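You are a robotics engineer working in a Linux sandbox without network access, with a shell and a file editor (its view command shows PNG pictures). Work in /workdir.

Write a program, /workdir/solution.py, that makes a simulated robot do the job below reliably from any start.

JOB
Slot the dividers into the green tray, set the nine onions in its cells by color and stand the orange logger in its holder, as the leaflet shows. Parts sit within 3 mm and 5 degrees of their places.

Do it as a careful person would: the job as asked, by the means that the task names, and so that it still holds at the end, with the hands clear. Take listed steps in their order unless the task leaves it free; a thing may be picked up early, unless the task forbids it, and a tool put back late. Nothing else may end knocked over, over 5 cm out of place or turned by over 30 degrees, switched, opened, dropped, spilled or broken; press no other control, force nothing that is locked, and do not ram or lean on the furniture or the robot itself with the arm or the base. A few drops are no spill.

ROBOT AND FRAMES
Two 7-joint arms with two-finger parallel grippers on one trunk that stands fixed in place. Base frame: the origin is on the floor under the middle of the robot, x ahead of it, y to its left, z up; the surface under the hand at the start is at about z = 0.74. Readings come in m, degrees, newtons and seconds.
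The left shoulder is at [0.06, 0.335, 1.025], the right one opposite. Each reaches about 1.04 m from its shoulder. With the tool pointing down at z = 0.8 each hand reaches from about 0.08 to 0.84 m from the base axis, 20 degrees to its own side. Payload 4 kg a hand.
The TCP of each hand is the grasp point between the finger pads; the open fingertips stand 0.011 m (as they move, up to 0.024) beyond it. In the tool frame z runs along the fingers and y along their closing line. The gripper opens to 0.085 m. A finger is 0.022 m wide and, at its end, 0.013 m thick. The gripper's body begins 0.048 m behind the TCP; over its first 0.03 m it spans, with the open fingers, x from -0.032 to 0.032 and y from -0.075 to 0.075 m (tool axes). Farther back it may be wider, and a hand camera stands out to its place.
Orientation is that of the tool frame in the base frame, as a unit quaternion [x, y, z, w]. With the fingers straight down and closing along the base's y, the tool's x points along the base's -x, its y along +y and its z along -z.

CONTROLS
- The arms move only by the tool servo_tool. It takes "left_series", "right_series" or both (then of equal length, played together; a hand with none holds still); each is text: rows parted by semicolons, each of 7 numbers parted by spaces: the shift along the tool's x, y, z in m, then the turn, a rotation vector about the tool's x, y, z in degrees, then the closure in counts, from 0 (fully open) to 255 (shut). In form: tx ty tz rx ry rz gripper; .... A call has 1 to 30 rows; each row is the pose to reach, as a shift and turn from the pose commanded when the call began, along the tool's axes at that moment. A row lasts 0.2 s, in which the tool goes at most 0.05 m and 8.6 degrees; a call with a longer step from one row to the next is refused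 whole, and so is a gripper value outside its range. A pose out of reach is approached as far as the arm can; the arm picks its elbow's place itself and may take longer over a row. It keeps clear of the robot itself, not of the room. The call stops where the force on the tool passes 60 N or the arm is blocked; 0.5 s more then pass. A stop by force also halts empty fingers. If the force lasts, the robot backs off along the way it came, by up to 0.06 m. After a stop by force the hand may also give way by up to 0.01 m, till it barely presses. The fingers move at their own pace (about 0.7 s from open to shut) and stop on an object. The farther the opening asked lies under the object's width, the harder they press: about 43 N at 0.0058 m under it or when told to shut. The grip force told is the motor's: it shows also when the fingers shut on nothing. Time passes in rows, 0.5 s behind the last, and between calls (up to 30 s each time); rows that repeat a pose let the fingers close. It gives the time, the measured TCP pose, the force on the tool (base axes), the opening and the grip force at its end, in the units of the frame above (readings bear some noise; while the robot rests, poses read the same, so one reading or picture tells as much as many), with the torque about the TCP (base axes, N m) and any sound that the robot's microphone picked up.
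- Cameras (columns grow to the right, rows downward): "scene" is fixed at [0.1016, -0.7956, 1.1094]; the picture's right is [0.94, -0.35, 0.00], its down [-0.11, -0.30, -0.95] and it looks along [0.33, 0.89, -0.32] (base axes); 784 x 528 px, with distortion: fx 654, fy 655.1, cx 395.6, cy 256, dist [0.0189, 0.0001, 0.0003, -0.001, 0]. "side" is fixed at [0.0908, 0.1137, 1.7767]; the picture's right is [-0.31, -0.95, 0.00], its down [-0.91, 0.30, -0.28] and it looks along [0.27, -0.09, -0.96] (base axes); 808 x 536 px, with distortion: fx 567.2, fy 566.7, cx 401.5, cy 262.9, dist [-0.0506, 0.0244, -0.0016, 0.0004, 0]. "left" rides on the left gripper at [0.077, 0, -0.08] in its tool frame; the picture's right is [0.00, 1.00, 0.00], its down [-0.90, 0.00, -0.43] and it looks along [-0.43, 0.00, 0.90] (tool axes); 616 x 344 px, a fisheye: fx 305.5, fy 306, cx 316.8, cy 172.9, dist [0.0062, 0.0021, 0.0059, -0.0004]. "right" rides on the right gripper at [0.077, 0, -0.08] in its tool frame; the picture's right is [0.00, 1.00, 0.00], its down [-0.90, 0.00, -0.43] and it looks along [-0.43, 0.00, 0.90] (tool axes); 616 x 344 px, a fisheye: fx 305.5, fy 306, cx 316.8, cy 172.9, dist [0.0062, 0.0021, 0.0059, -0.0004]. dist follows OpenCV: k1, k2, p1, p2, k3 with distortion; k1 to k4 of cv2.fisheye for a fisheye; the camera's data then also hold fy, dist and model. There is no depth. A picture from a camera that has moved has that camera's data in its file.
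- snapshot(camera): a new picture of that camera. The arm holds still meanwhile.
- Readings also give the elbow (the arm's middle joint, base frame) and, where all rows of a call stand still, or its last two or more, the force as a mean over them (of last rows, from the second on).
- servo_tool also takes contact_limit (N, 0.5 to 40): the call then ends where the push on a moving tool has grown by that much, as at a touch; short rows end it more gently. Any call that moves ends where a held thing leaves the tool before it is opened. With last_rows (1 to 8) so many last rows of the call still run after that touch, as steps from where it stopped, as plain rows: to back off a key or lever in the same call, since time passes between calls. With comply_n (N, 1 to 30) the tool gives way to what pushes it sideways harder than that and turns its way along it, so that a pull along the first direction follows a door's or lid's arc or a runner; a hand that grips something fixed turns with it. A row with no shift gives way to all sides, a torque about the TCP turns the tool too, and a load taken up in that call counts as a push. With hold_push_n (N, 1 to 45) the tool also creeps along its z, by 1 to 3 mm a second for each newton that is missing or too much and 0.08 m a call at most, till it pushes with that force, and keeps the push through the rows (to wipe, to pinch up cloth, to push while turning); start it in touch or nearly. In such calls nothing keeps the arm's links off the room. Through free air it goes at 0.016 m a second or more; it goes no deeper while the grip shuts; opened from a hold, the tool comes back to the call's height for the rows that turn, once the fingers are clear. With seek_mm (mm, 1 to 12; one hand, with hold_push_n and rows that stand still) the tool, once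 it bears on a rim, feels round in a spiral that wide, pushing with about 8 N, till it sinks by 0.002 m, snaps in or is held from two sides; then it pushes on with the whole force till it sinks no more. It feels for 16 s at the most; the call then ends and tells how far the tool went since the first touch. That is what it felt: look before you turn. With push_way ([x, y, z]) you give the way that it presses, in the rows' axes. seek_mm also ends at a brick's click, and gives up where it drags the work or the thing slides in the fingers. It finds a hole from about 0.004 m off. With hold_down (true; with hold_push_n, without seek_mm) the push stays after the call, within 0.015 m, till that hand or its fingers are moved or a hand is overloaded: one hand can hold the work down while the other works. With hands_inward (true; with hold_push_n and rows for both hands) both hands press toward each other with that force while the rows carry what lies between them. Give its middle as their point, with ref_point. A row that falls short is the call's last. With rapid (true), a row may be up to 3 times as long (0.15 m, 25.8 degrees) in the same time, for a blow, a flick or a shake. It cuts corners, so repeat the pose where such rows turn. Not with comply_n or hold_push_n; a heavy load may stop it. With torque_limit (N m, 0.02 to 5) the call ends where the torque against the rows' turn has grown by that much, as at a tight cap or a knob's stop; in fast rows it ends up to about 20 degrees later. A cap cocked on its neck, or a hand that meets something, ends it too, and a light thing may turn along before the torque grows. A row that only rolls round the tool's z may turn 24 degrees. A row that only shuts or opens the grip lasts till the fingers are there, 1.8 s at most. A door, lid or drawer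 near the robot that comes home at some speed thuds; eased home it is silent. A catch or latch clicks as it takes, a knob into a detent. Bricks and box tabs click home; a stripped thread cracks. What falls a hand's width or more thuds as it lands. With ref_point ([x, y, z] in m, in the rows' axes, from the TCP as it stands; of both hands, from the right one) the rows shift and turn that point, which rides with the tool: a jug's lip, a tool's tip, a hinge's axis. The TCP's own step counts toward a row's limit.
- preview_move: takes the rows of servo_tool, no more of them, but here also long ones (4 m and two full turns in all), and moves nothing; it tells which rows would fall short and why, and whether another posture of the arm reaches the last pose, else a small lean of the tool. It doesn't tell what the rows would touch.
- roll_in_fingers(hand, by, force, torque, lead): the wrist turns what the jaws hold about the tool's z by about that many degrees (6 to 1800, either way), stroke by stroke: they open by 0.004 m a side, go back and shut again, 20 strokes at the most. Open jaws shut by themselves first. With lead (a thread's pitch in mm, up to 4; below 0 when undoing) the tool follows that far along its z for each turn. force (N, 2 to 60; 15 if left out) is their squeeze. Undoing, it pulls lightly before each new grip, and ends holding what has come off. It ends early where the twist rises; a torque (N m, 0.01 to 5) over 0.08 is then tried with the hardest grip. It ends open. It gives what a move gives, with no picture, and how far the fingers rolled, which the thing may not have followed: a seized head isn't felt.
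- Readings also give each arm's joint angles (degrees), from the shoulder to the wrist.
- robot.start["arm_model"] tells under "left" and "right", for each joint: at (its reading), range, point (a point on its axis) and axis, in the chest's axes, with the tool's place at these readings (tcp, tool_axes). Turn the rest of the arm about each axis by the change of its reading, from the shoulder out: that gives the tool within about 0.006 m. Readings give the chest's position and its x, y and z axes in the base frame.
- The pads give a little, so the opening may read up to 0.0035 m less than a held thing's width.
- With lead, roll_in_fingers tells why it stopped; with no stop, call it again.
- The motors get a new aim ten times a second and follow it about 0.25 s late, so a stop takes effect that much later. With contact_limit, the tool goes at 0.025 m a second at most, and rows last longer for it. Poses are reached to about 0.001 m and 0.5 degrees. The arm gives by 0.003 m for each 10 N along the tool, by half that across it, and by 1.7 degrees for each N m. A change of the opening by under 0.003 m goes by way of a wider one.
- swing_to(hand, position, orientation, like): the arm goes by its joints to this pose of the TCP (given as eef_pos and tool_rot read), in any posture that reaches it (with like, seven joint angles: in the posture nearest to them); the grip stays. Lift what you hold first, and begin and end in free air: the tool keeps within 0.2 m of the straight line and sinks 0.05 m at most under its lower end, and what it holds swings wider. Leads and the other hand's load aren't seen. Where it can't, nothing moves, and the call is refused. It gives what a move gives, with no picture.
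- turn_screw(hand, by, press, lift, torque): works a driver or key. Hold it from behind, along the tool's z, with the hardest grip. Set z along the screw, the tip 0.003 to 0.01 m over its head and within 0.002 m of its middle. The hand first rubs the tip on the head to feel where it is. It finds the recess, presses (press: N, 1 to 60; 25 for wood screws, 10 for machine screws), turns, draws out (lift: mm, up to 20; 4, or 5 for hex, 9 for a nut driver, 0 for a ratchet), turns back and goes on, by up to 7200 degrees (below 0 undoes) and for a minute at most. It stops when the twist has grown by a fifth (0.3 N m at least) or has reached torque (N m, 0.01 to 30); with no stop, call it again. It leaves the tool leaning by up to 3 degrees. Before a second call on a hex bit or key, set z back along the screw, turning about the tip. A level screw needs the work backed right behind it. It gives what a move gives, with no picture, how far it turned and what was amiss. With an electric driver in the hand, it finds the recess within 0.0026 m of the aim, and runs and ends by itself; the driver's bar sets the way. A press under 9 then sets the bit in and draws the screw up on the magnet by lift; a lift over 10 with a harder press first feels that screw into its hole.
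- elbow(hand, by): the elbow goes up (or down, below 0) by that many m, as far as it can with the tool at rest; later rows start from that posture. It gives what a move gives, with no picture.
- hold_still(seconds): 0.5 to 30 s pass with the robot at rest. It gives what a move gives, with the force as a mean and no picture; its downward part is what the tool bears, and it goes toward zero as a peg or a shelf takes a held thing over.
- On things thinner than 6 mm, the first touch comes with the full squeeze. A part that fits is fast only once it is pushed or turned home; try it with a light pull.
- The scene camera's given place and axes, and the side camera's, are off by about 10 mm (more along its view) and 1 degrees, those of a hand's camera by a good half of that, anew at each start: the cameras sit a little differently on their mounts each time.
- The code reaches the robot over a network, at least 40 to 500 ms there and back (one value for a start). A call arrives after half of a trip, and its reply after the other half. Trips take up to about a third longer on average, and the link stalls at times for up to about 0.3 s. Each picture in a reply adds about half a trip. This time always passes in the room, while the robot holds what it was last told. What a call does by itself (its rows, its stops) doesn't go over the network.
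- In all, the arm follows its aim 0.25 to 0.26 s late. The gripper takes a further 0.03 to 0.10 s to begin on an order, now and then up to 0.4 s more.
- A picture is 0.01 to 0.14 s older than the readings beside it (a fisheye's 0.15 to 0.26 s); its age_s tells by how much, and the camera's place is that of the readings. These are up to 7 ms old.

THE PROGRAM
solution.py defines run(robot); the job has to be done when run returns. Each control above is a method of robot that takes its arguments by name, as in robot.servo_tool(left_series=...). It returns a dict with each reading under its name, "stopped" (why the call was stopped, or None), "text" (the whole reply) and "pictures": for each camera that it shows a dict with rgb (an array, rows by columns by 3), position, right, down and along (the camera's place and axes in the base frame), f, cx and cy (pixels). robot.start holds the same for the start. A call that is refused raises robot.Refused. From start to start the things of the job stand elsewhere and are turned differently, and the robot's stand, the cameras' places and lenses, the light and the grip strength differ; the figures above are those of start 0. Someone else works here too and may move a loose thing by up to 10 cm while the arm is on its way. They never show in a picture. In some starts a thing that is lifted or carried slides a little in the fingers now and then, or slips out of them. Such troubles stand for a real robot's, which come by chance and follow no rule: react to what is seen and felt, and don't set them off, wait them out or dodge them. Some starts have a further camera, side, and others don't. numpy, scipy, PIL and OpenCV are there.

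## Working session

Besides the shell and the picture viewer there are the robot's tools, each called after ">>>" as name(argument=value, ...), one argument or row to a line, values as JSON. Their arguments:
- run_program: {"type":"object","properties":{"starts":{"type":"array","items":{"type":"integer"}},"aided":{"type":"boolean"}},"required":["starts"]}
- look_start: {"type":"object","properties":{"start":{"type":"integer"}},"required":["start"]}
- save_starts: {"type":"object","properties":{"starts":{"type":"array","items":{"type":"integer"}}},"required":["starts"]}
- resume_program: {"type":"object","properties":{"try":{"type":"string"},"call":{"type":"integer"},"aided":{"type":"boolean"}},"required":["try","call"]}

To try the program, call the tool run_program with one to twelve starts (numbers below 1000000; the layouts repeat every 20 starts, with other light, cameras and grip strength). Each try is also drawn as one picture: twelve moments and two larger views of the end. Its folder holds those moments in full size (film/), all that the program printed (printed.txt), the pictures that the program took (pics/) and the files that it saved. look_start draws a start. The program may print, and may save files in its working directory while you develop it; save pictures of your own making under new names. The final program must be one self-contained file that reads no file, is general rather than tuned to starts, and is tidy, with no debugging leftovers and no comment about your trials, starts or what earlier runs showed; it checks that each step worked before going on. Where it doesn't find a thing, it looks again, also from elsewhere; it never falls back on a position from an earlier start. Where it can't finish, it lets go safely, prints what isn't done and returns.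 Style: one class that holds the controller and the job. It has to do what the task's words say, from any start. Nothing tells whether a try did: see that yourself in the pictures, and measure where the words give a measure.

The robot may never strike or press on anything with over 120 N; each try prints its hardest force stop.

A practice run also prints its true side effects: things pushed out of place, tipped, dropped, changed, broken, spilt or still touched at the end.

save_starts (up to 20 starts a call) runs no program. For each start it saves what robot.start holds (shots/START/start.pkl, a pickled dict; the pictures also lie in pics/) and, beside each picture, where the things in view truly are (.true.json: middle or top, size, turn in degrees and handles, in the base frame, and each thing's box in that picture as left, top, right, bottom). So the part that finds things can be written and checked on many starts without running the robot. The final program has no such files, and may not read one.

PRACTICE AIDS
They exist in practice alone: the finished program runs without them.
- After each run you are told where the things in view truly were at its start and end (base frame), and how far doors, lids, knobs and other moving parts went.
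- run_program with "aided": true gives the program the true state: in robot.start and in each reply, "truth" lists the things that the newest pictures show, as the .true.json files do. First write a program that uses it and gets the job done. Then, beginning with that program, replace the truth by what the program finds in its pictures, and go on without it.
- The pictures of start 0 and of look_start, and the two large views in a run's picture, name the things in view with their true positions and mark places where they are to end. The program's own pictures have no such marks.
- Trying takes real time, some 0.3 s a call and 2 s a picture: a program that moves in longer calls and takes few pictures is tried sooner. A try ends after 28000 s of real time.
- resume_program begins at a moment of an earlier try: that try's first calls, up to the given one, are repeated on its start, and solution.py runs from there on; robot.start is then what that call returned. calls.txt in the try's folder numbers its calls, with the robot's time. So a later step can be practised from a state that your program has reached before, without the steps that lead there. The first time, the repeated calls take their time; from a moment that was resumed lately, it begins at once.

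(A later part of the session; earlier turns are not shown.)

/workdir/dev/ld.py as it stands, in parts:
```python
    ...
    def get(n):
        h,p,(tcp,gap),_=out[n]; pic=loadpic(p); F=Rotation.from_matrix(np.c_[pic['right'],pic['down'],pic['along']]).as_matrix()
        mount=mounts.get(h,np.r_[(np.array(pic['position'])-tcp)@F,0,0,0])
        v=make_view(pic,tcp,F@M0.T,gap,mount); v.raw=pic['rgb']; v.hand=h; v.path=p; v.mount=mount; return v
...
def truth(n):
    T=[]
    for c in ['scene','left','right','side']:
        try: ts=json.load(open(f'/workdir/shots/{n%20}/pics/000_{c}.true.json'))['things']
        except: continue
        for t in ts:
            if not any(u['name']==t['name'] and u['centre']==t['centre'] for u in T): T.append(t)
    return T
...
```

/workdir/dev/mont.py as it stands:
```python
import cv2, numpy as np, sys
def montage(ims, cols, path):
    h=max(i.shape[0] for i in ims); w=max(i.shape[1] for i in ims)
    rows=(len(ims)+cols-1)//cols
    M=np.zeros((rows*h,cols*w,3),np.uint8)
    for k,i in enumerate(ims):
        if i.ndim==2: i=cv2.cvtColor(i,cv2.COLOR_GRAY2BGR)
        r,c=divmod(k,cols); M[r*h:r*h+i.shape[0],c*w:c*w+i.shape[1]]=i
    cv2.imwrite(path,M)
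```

```bash
cd /workdir/dev; cat src/e_job.py; cat src/trace.py src/harness.py; cat ld.py
```

```text
    # Gripping

    def room(self, points, skip=None):
        """How far these points on the table are from every known thing but the one at skip."""
        rounds = [(onion.spot, ONION_RADIUS) for onion in self.onions] + [(placed(self.tray, CUP), 0.016)]
        rounds += [] if self.logger is None else [(self.logger, LOGGER_RADIUS)]
        gaps = [distance(points, spot) - radius for spot, radius in rounds
                if skip is None or distance(spot, skip) > 0.015]
        gaps += [box_gap(self.tray, TRAY_HALF, points),
                 box_gap(np.r_[placed(self.tray, [0, -0.124]), self.tray[2]], [0.036, 0.012], points),
                 box_gap(self.rack, [0.075, 0.072], points),
                 box_gap(np.r_[placed(self.leaflet, [0, LEAFLET_DEPTH / 2]), self.leaflet[2]],
                         [LEAFLET_HALF_WIDTH, LEAFLET_DEPTH / 2], points)]
        return np.min(gaps, 0)

    def stances(self, point, yaws, pitches, width, beyond, free=False):
        """The best (cost, pose) for each (hand, pitch) that puts the pads, this far beyond the TCP, at the point.

        With free, the open fingers also keep clear of the things round a thing of that width.
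        """
        options = {}
        for hand, pitch in itertools.product(HANDS, pitches):
            poses = np.c_[point - beyond * tool_axes(yaws, pitch)[..., 2], yaws, np.full(len(yaws), pitch)]
            cost = self.strain(hand, poses)
            if free:
                fingers = grid([-0.011, 0, 0.011], np.outer([-1, 1], width / 2 + np.array([0.008, 0.021])).ravel())
                room = self.room(np.array([point[:2] + turned(fingers, yaw) for yaw in yaws]), point).min((1, 2))
                cost = cost + 400 * np.maximum(0.012 - room, 0) + 1500 * np.maximum(-room, 0)
            if np.isfinite(cost.min()):
                options[hand, pitch] = (cost.min(), poses[cost.argmin()])
        return options

    def grasp(self, hand, pose, name, point, width, opening, balls=()):
        """Grips a thing of this width and lifts it, noting where its point lies in the hand."""
        self.set_gap(hand, opening)
        self.travel(hand, at_height(pose, CARRY))
        self.glide(hand, at_height(pose, pose[2] + 0.04))
        if not self.feel(hand, pose, 5, 0.004):
            raise RuntimeError('the fingers met something above the %s' % name)
        position, axes = self.measured(hand)
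        self.set_gap(hand, 0)
        if not width - 0.006 < self.gap(hand) < width + 0.003:
            raise RuntimeError('the fingers missed the %s' % name)
        self.held[hand] = SimpleNamespace(name=name, offset=(point - position) @ axes * [1, 0, 1],
                                          pitch=pose_of(position, axes)[4], width=width,
                                          least_gap=0.5 * self.gap(hand), balls=np.reshape(balls, (-1, 4)))
        self.glide(hand, at_height(pose, pose[2] + 0.03), 0.01)
        self.rise(hand)

    def holding_at(self, hand, point, yaw, tilt=0.0):
        """The tool pose that brings the held thing's point there."""
        held = self.held[hand]
        return np.r_[point - tool_axes(yaw, held.pitch + tilt) @ held.offset, yaw, held.pitch + tilt]

    def release(self, hand, slack):
        """Eases off the push, opens by the slack and lifts the hand straight up."""
        width, self.held[hand] = self.held[hand].width, None
        self.set_gap(hand, width + slack)
        self.glide(hand, at_height(self.pose[hand], self.pose[hand][2] + 0.035), 0.01)

    def set_down(self, hand, point, yaw, depth, slack):
        """Lowers the held thing by this depth onto the point and lets go of it there."""
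        pose = self.holding_at(hand, point, yaw)
        self.travel(hand, at_height(pose, CARRY))
        self.glide(hand, at_height(pose, pose[2] + depth))
        self.feel(hand, at_height(pose, pose[2] - 0.004), 3.5)
        if self.pose[hand][2] > pose[2] + 0.008:
            self.rise(hand)
            return False
        self.release(hand, slack)
        return True

    # Dividers

    def find_divider(self, hand, colour):
        """The place of a divider of this colour in the rack, with its yaw as the hand should take it."""
        for attempt in range(3):
            facing = bearing(self.rack[:2] - self.shoulder[hand][:2]) + 180
            view = self.look(hand, self.rack[:2], facing + wrap(self.rack[2] - facing, 180), 0.1, LOOK + 0.03 * attempt)
            before, self.rack = self.rack, self.first_found(search_rack, [view], 'rack')
            if distance(before, self.rack) > 0.03:
                continue
            top = RACK_FLOOR + DIVIDER_HEIGHT
            slots = [np.r_[placed(self.rack, [0, y]), facing + wrap(self.rack[2] - facing, 180)] for y in RACK_SLOTS]
            shares = [max(share(view, colour, raised(placed(slot, patch(0, y, 0.045, 0)), top - 0.002))
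                          for y in np.arange(-0.006, 0.0061, 0.001)) for slot in slots]
            for index in np.argsort(-np.round(shares, 1), kind='stable'):
                if shares[index] > 0.5:
                    slot = slots[index]
                    view = self.look(hand, slot[:2], slot[2], DIVIDER_LENGTH[colour] / 2 + 0.005)
                    place = measure_divider(view, slot, colour, top)
                    if place is not None:
                        return place
        raise RuntimeError('no %s divider was found in the rack' % colour)

    def slot_in(self, hand, slot, half, nudge):
        """Sets the divider's near end against the wall, swings the far end in and pushes it home."""
        def pose(shift, height, tilt):
            corner = placed(slot, np.add(nudge, [shift - half, 0]))
            middle = np.r_[corner + half * np.cos(np.radians(tilt)) * heading(slot[2]),
                           height + half * np.sin(np.radians(tilt))]
            return self.near_turn(hand, self.holding_at(hand, middle, slot[2], tilt))

        self.glide(hand, pose(0.0025, RIM + 0.005, 3))
        corners = [self.pose[hand], pose(0.0025, RIM - 0.006, 3), pose(-0.0025, RIM - 0.006, 3),
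                   pose(-0.0025, RIM - 0.006, 0), pose(-0.0015, RIM - 0.014, 0)]
        rows = np.concatenate([steps(a, b, 0.0015, 0.4) for a, b in zip(corners, corners[1:])])
        if not self.follow(hand, rows, contact_limit=6):
            return False
        home = pose(-0.0015, FLOOR, 0)
        self.feel(hand, at_height(home, home[2] - 0.003), 6)
        return self.pose[hand][2] < home[2] + 0.008

    def fit_divider(self, colour, local):
        hand, half = 'left', DIVIDER_LENGTH[colour] / 2
        self.take_turn(hand)
        self.set_gap(hand, 0.085)
        place = self.find_divider(hand, colour)
        grip = np.r_[place[:2], RACK_FLOOR + 0.010]
        options = self.stances(grip, np.array([place[2]]), (0, 8, 15), 0.004, fingertip(0))
        options = [option for (side, _), option in options.items() if side == hand]
        if not options:
            raise RuntimeError('the %s divider is out of reach' % colour)
        self.grasp(hand, min(options, key=lambda option: option[0])[1], colour + ' divider',
                   np.r_[place[:2], RACK_FLOOR], 0.004, 0.020, [(x, 0, 0.02, 0.02) for x in (-half, half)])
        for nudge in ((0, 0), (0.002, 0), (-0.002, 0), (0, 0.002), (0, -0.002)):
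            facing = bearing(self.tray[:2] - self.shoulder[hand][:2]) + 180 - self.tray[2]
            yaw = facing + wrap(local[2] - facing, 180)
            self.find_tray(hand, local[:2], yaw, half - 0.015)
            if self.slot_in(hand, np.r_[placed(self.tray, local[:2]), self.tray[2] + yaw], half, nudge):
                self.release(hand, 0.012)
                self.find_tray(hand, local[:2], yaw, half - 0.015)
                return
            self.rise(hand)
        raise RuntimeError('the %s divider would not go into its slot' % colour)

    # Onions

    def note_onions(self, view):
        """Updates the list of the onions that lie on the table."""
        found = [onion for onion in find_onions(view)
                 if box_gap(self.tray, TRAY_HALF, onion.spot) > 0 and abs(onion.spot[1]) < 0.62
                 and (np.abs(relative(self.leaflet, onion.spot) - [0, 0.1]) > [LEAFLET_HALF_WIDTH, 0.11]).any()]
        for onion in found:
            onion.range = distance(onion.spot, view.eye)
        kept = []
        for onion in self.onions:
            centre = np.r_[onion.spot, TABLE + ONION_WAIST]
            in_sight = (distance(centre, view.eye) < 0.7 * (view.eye[2] - TABLE)
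                        and sample(view.usable, ball_rim(view, centre, 0.03, 16)[0]).min() > 0.99)
            if not in_sight and all(distance(onion.spot, new.spot) > 0.03 for new in found):
                kept.append(onion)
        self.onions = kept + found

    def onion_stances(self, spot, pitches=(0, -10, 10, -20, 18)):
        return self.stances(np.r_[spot, TABLE + ONION_WAIST], np.arange(0, 360, 10), pitches,
                            2 * ONION_RADIUS, 0.014, free=True)

    def cell_stances(self, cell):
        return self.stances(np.r_[placed(self.tray, cell * CELL_PITCH), FLOOR + ONION_WAIST],
                            self.tray[2] + 90 + np.array([41, -41, 139, -139]), (0,), 2 * ONION_RADIUS, 0.014)

    def choose_onion(self, colour, cells):
        """The onion for the first of these cells, such that all of them are filled most easily."""
        onions = [onion for onion in self.onions if onion.colour == colour]
        picks, places = [self.onion_stances(onion.spot) for onion in onions], [self.cell_stances(c) for c in cells]
        costs = [[min([pick[key][0] + place[key][0] + (key[0] == 'left') for key in pick if key in place]
                      + [20 if pick else 100]) for place in places] for pick in picks]
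        orders = itertools.permutations(range(len(onions)), min(len(onions), len(cells)))
        return onions[min(orders, key=lambda order: sum(costs[i][k] for k, i in enumerate(order)))[0]]

    def relay(self, picks, places, stances):
        """A free spot on the table where a thing can change hands or grips: the key and the pose to leave it."""
        spots = grid(np.arange(0.27, 0.62, 0.03), np.arange(-0.36, 0.45, 0.03)).reshape(-1, 2)
        room = self.room(spots)
        best = (np.inf, None, None, None)
        for spot, gap in zip(spots[room > 0.04], room[room > 0.04]):
            there = stances(spot)
            onward = min((there[key][0] + places[key][0] for key in there if key in places), default=np.inf)
            for key in picks:
                if key in there:
                    cost = picks[key][0] + there[key][0] + onward + 50 * max(0.07 - gap, 0)
                    best = min(best, (cost, key, spot, there[key][1]), key=lambda option: option[0])
        if best[1] is None:
            raise RuntimeError('there is no free spot that both moves reach')
        return best[1:]

    def set_onion(self, colour, cells):
        """Carries an onion to the first of these cells, by way of a spot on the table if it must."""
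        onion = None
        for _ in range(6):
            if not any(known.colour == colour for known in self.onions):
                self.look_round()
                for view in self.views:
                    self.note_onions(view)
            if not any(known.colour == colour for known in self.onions):
                raise RuntimeError('no %s onion was found' % colour)
            onion = self.choose_onion(colour, cells)
            picks, places = self.onion_stances(onion.spot), self.cell_stances(cells[0])
            shared = [key for key in picks if key in places]
            if shared:
                key, stop = min(shared, key=lambda k: picks[k][0] + places[k][0] + (k[0] == 'left')), None
            else:
                key, stop, stop_pose = self.relay(picks, places, self.onion_stances)
            hand, pose = key[0], picks[key][1]
            self.take_turn(hand)
            self.set_gap(hand, 0.066)
            self.note_onions(self.look(hand, onion.spot, pose[3], height=CARRY))
            seen = [new for new in self.onions if new is not onion and new.colour == colour
                    and distance(new.spot, onion.spot) < 0.015]
            if not seen:
                self.onions = [known for known in self.onions if known is not onion]
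                continue
            onion, pose = seen[0], pose + np.r_[seen[0].spot - onion.spot, 0, 0, 0]
            self.onions = [known for known in self.onions if known is not onion]
            self.grasp(hand, pose, colour + ' onion', np.r_[onion.spot, TABLE], 2 * onion.radius, 0.066)
            if stop is not None:
                self.set_down(hand, np.r_[stop, TABLE], stop_pose[3], 0.02, 0.016)
                onion.spot = stop
                self.onions.append(onion)
                continue
            yaw = places[key][1][3] - self.tray[2]
            for _ in range(3):
                self.find_tray(hand, cells[0] * CELL_PITCH, yaw, 0.06)
                if self.set_down(hand, np.r_[placed(self.tray, cells[0] * CELL_PITCH), FLOOR],
                                 self.tray[2] + yaw, 0.036, 0.005):
                    self.find_tray(hand, cells[0] * CELL_PITCH, yaw, 0.06)
                    return
        raise RuntimeError('the %s onion could not be set in its cell' % colour)

    # Logger

    def logger_stances(self, spot, foot=TABLE, free=True):
        return self.stances(np.r_[spot, foot + LOGGER_HEIGHT - 0.008], np.arange(0, 360, 10), (0, -10, 10, -20, 18),
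                            2 * LOGGER_RADIUS, 0.017, free)

    def stand_logger(self):
        for _ in range(5):
            if self.logger is None:
                self.logger = self.first_found(
                    lambda views: next((spot for view in views for spot in find_loggers(view)), None), self.views, 'logger')
            picks, places = self.logger_stances(self.logger), self.logger_stances(placed(self.tray, CUP), FLOOR, False)
            shared = [key for key in picks if key in places]
            if shared:
                key, stop = min(shared, key=lambda k: picks[k][0] + places[k][0]), None
            else:
                key, stop, stop_pose = self.relay(picks, places, self.logger_stances)
            hand, pose = key[0], picks[key][1]
            self.take_turn(hand)
            self.set_gap(hand, 0.06)
            self.views = [self.look(hand, self.logger, pose[3], 0.04)]
            seen = [spot for spot in find_loggers(self.views[0]) if distance(spot, self.logger) < 0.015]
            if not seen:
                self.logger = None
                continue
            pose, self.logger = pose + np.r_[seen[0] - self.logger, 0, 0, 0], None
            self.grasp(hand, pose, 'logger', np.r_[seen[0], TABLE], 2 * LOGGER_RADIUS, 0.040)
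            if stop is not None:
                self.set_down(hand, np.r_[stop, TABLE], stop_pose[3], 0.02, 0.016)
                self.logger = stop
                continue
            yaw = places[key][1][3] - self.tray[2]
            for _ in range(5):
                self.find_tray(hand, CUP, yaw, 0.06)
                if self.set_down(hand, np.r_[placed(self.tray, CUP), FLOOR], self.tray[2] + yaw, 0.030, 0.012):
                    self.find_tray(hand, CUP, yaw, 0.06)
                    return
        raise RuntimeError('the logger could not be stood in its cup')

    # The job

    def find_things(self):
        first = [self.view(hand, self.state['pictures'][hand]) for hand in HANDS]
        self.look_round()
        self.views += first
        self.leaflet = self.first_found(search_leaflet, self.views, 'leaflet')
        self.tray = self.first_found(search_tray, self.views, 'tray')
        self.rack = self.first_found(search_rack, self.views, 'rack')

    def attempt(self, step, *arguments):
        for _ in range(4):
            try:
                return step(*arguments)
            except RuntimeError:
                for hand in HANDS:
                    if self.held[hand]:
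                        raise
                    if self.pose[hand][2] < CARRY - 0.01:
                        self.set_gap(hand, self.gap(hand) + 0.012)
                        self.rise(hand)
        raise RuntimeError('gave up')

    def run(self):
        self.find_things()
        for colour, local in SLOTS:
            self.attempt(self.fit_divider, colour, np.array(local))
        self.take_turn('right')
        for view in self.views:
            self.note_onions(view)
        for index, (colour, _) in enumerate(CELLS):
            self.attempt(self.set_onion, colour, [np.array(cell) for other, cell in CELLS[index:] if other == colour])
        self.attempt(self.stand_logger)
        for hand in HANDS:
            self.park(hand)


def run(robot):
    Job(robot).run()
TRACE_F = ['search_tray', 'search_rack', 'search_leaflet', 'fit_tray', 'measure_divider', 'find_onions', 'find_loggers']
TRACE_M = ['calibrate', 'look_round', 'grasp', 'release', 'set_down', 'find_divider', 'slot_in', 'fit_divider', 'set_onion', 'stand_logger', 'choose_onion', 'find_tray']


# ---- development harness ----
import pickle, time, traceback, functools, sys
np.set_printoptions(precision=4, suppress=True, linewidth=250)
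_LOG = []; _OUT = []; _DEPTH = [0]
def _say(*a):
    _OUT.append('  ' * _DEPTH[0] + ' '.join(str(x) for x in a))
class _Rec:
    def __init__(s, robot):
        s._r = robot; s.start = robot.start; s.Refused = robot.Refused; _LOG.append(('start', {}, robot.start))
    def __getattr__(s, name):
        f = getattr(s._r, name)
        def call(**kw):
            try: r = f(**kw)
            except s.Refused as e:
                _LOG.append((name, kw, str(e))); _say('REFUSED', name, e); raise
            _LOG.append((name, kw, r)); n = len(_LOG) - 1
            if name == 'snapshot': _say('#%d snap %s' % (n, kw['camera']))
            else:
                h = kw.get('hand') or ('left' if 'left_series' in kw else 'right')
                if h + '_eef_pos' in r:
                    _say('#%d %s%s t%.0f' % (n, h[0], '' if name == 'servo_tool' else ' ' + name, r['clock']), r[h + '_eef_pos'], 'F', r.get(h + '_mean force', r[h + '_wrist_force']), 'M', r[h + '_moment'], 'gap', r[h + '_finger_gap'], 'J', np.round(r[h + '_joint angles']).astype(int), 'STOP ' + r['stopped'][11:75] if r['stopped'] else '')
            return r
        return call
def _short(x):
    if isinstance(x, SimpleNamespace): return 'view' if hasattr(x, 'rgb') else {k: _short(v) for k, v in vars(x).items() if k != 'balls'}
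    if isinstance(x, (list, tuple)): return '[' + ', '.join(str(_short(v)) for v in x[:9]) + ']'
    if isinstance(x, np.ndarray): return str(x) if x.size < 10 else 'array'
    if isinstance(x, (float, np.floating)): return round(float(x), 4)
    if callable(x): return getattr(x, '__name__', 'f')
    return x
def _trace(f, method):
    @functools.wraps(f)
    def g(*a, **k):
        head = '%s(%s)' % (f.__name__, ', '.join(str(_short(x)) for x in a[method:]))
        if method: _say('>', head)
        _DEPTH[0] += 1
        try: r = f(*a, **k)
        except Exception as e:
            _DEPTH[0] -= 1; _say('!', f.__name__, repr(e)); raise
        _DEPTH[0] -= 1
        if not method: _say('=', head, '->', _short(r))
        elif r is not None and not hasattr(r, 'rgb'): _say('<', f.__name__, _short(r))
        return r
    return g
for _n in TRACE_F:
    if _n in globals(): globals()[_n] = _trace(globals()[_n], 0)
for _n in TRACE_M:
    if hasattr(Job, _n): setattr(Job, _n, _trace(getattr(Job, _n), 1))
def run(robot):
    t = time.time()
    try: (EXPERIMENT if 'EXPERIMENT' in globals() else lambda j: j.run())(Job(_Rec(robot)))
    except BaseException as e:
        _say(traceback.format_exc()); print('CRASH', repr(e)[:200], traceback.format_exc().splitlines()[-4:-2])
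    print('calls', len(_LOG), 'secs', round(time.time() - t), 'fails', sorted({l.strip().split('Error(')[-1][:48] for l in _OUT if l.strip().startswith('!')}))
    open('trace.txt', 'w').write('\n'.join(_OUT) + '\n')
    if 'REPLAY' not in globals():
        def strip(r):
            if isinstance(r, str): return r
            r = dict(r)
            if 'pictures' in r: r['pictures'] = {c: {k: v for k, v in p.items() if k != 'rgb'} | {'sum': int(p['rgb'].sum())} for c, p in r['pictures'].items()}
            return r
        pickle.dump([(n, k, strip(r)) for n, k, r in _LOG], open('log.pkl', 'wb'))
"""load views from a run folder"""
from job import *
import re,json,glob,os,pickle
from mont import montage
np.set_printoptions(precision=4,suppress=True,linewidth=200)
def nums(s): return np.array([float(x) for x in re.findall(r'-?\d+\.?\d*(?:e-?\d+)?',s)])
def loadpic(p):
    d=json.load(open(p[:-4]+'.json')); d['rgb']=cv2.imread(p)[...,::-1].copy(); return d
M0=np.array([[0,-.9,-.43],[1,0,0],[0,-.43,.9]]); M0=Rotation.from_matrix(M0).as_matrix()
def views(run):
    """dict call number -> lazy view maker"""
    d='/workdir/runs/'+run; lines=open(d+'/trace.txt').read().splitlines()
    pics=sorted(p for p in glob.glob(d+'/pics/*.png') if not os.path.basename(p).startswith('000'))
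    last={}; out={}; mounts={}; k=0; cal=None
    for i,l in enumerate(lines):
        s=l.strip()
        m=re.match(r'#(\d+) ([lr])( \w+)? t\d+ \[(.*?)\].* gap (\S+)',s)
        if m: last[m[2]]=(nums(m[4]),float(m[5]))
        m=re.match(r'> calibrate\((\w+)',s)
        if m: cal=m[1]
        if cal and s.startswith('= fit_tray([view, view, view') and 'None' not in s:
            mounts[cal]=nums(s)[-6:]; cal=None
        m=re.match(r'#(\d+) snap (\w+)',s)
        if m:
            assert pics[k].endswith(m[2]+'.png'),(pics[k],s)
            nxt=[x.strip() for x in lines[i+1:i+4] if x.strip().startswith('=')]
            out[int(m[1])]=(m[2],pics[k],last[m[2][0]],nxt[0] if nxt and lines[i+1].strip().startswith('=') else ''); k+=1
    def get(n):
        h,p,(tcp,gap),_=out[n]; pic=loadpic(p); F=Rotation.from_matrix(np.c_[pic['right'],pic['down'],pic['along']]).as_matrix()
        mount=mounts.get(h,np.r_[(np.array(pic['position'])-tcp)@F,0,0,0])
        v=make_view(pic,tcp,F@M0.T,gap,mount); v.raw=pic['rgb']; v.hand=h; v.path=p; v.mount=mount; return v
    return out,get
def truth(n):
    T=[]
    for c in ['scene','left','right','side']:
        try: ts=json.load(open(f'/workdir/shots/{n%20}/pics/000_{c}.true.json'))['things']
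        except: continue
        for t in ts:
            if not any(u['name']==t['name'] and u['centre']==t['centre'] for u in T): T.append(t)
    return T
def bgr(v): return v.raw[...,::-1].copy()
def mark(im,v,pts,col=(0,0,255),r=1,s=1):
    for p in project(v,np.reshape(pts,(-1,3))): cv2.circle(im,tuple(int(round(x)) for x in (p+.5)*s-.5),r,col,-1)
```

View /workdir/start0/pics/000_side.png

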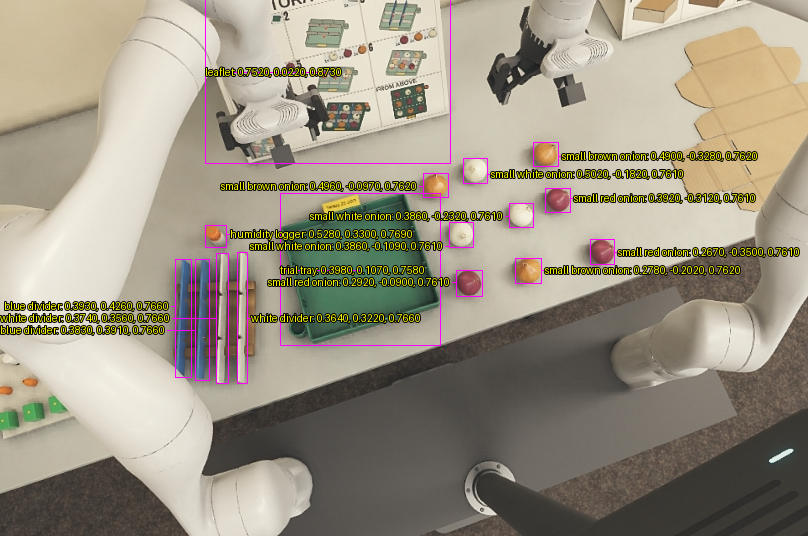

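```bash
cd /workdir/dev; cat t21.py; ls ../runs | head -80; python3 - <<'E'
from ld import *
for n in range(20):
    T=truth(n)
    d={}
    for t in T: d.setdefault(t['name'],[]).append(t)
    s=''
    for k,v in d.items():
        if any(w in k for w in ('tray','rack','logger','leaflet')):
            s+=' | '+k[:12]+' '+str(np.round(v[0]['centre'][:2],2))+' '+str(round(v[0].get('turn',v[0].get('yaw',0)) or 0))
    print(n,s)
print(truth(0)[0].keys(), [t['name'] for t in truth(0)])
E
```

```text
from ld import *
import job,sys,time
_m=job.match; last=[]
def m(*a): r=_m(*a); last.append(r[1]); return r
job.match=m
for s,c in ((12,(.68,.196)),(17,(.602,.235))):
    o,get=views('013_start%d'%s)
    for n in list(o)[-5:]:
        v=get(n); last.clear(); t0=time.time(); t=find_fallen_logger(v); print(s,n,np.round(last,2),t and (t.lying,((t.grip+t.foot*0)[:2]-.016*heading(t.lying)-c).round(4)),find_upright_logger(v,lambda s:TABLE) is not None,round(time.time()-t0,2))
job.match=_m
# seated dividers seen from aside
for d in sorted(glob.glob('/workdir/runs/00[89]_*')):
    run=d.split('/')[-1]; o,get=views(run); ns=[n for n in o if 'fit_tray([view]' in o[n][3]][:8]; out=[]
    if len(ns)<8: continue
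    for k,idx in ((2,0),(3,0),(6,2),(7,2),(1,1),(5,3)):
        v=get(ns[k]); tr=nums(o[ns[k]][3].split('->')[1])[:3]; col,loc=SLOTS[idx]
        out.append(divider_miss(v,np.r_[placed(tr,loc[:2]),tr[2]+loc[2]],col)*1e3)
    print(run[-7:],np.round(out,1), fit_tray([v],tr) is not None)
002_start0
003_start0
004_start0
005_start20
005_start21
005_start22
005_start23
005_start24
005_start25
005_start26
005_start27
005_start28
005_start29
006_start0
007_start1
007_start2
007_start3
007_start4
008_start3
008_start5
008_start6
008_start7
008_start8
008_start9
009_start10
009_start11
009_start12
009_start13
009_start14
009_start15
009_start16
009_start17
009_start18
009_start19
010_start12
010_start17
011_start12
012_start12
012_start17
013_start12
013_start17
0  | trial tray [0.4  0.11] 88 | humidity log [0.53 0.33] 43 | leaflet [0.75 0.02] -93
1  | trial tray [0.38 0.07] -90 | humidity log [0.61 0.4 ] 59 | leaflet [0.69 0.08] -87
2  | trial tray [0.49 0.01] 2 | humidity log [0.62 0.28] 180
3  | trial tray [0.35 0.13] -94 | humidity log [0.52 0.22] -90 | leaflet [0.72 0.14] -83
4  | trial tray [0.37 0.12] 174 | humidity log [0.58 0.35] 30 | leaflet [0.73 0.04] -92
5  | trial tray [0.36 0.16] -87 | humidity log [0.52 0.3 ] -17
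6  | trial tray [0.36 0.18] -87 | humidity log [0.55 0.28] -110
7  | trial tray [0.54 0.11] -87 | humidity log [0.78 0.33] -133
8  | trial tray [0.43 0.12] -90 | humidity log [0.51 0.29] 58 | leaflet [ 0.74 -0.03] -96
9  | trial tray [0.4  0.11] -171 | humidity log [0.59 0.3 ] 146 | leaflet [0.76 0.12] -91
10  | trial tray [0.54 0.13] -91 | humidity log [0.7  0.46] 48
11  | trial tray [0.42 0.14] -94 | humidity log [0.69 0.28] 164
12  | trial tray [0.45 0.04] -88 | humidity log [0.65 0.17] 119
13  | trial tray [0.46 0.1 ] -94 | humidity log [0.77 0.32] -180
14  | trial tray [0.41 0.09] 79 | humidity log [0.63 0.26] 131 | leaflet [ 0.67 -0.02] -90
15  | trial tray [0.44 0.14] 171 | humidity log [0.68 0.47] -82
16  | trial tray [0.5  0.12] -1 | humidity log [0.6  0.31] -174
17  | trial tray [0.45 0.08] -91 | humidity log [0.63 0.2 ] -143 | leaflet [0.76 0.09] -91
18  | trial tray [0.42 0.05] 172 | humidity log [0.54 0.29] -103 | leaflet [0.71 0.17] -85
19  | trial tray [0.52 0.  ] -94 | humidity log [0.64 0.26] 74
dict_keys(['name', 'centre', 'size', 'yaw', 'tilt', 'foot_top_z', 'box']) ['trial tray', 'white divider', 'blue divider', 'white divider', 'blue divider', 'humidity logger', 'small white onion', 'small brown onion', 'small red onion', 'small brown onion', 'small red onion', 'small white onion', 'small red onion', 'small white onion', 'small brown onion', 'leaflet']
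```

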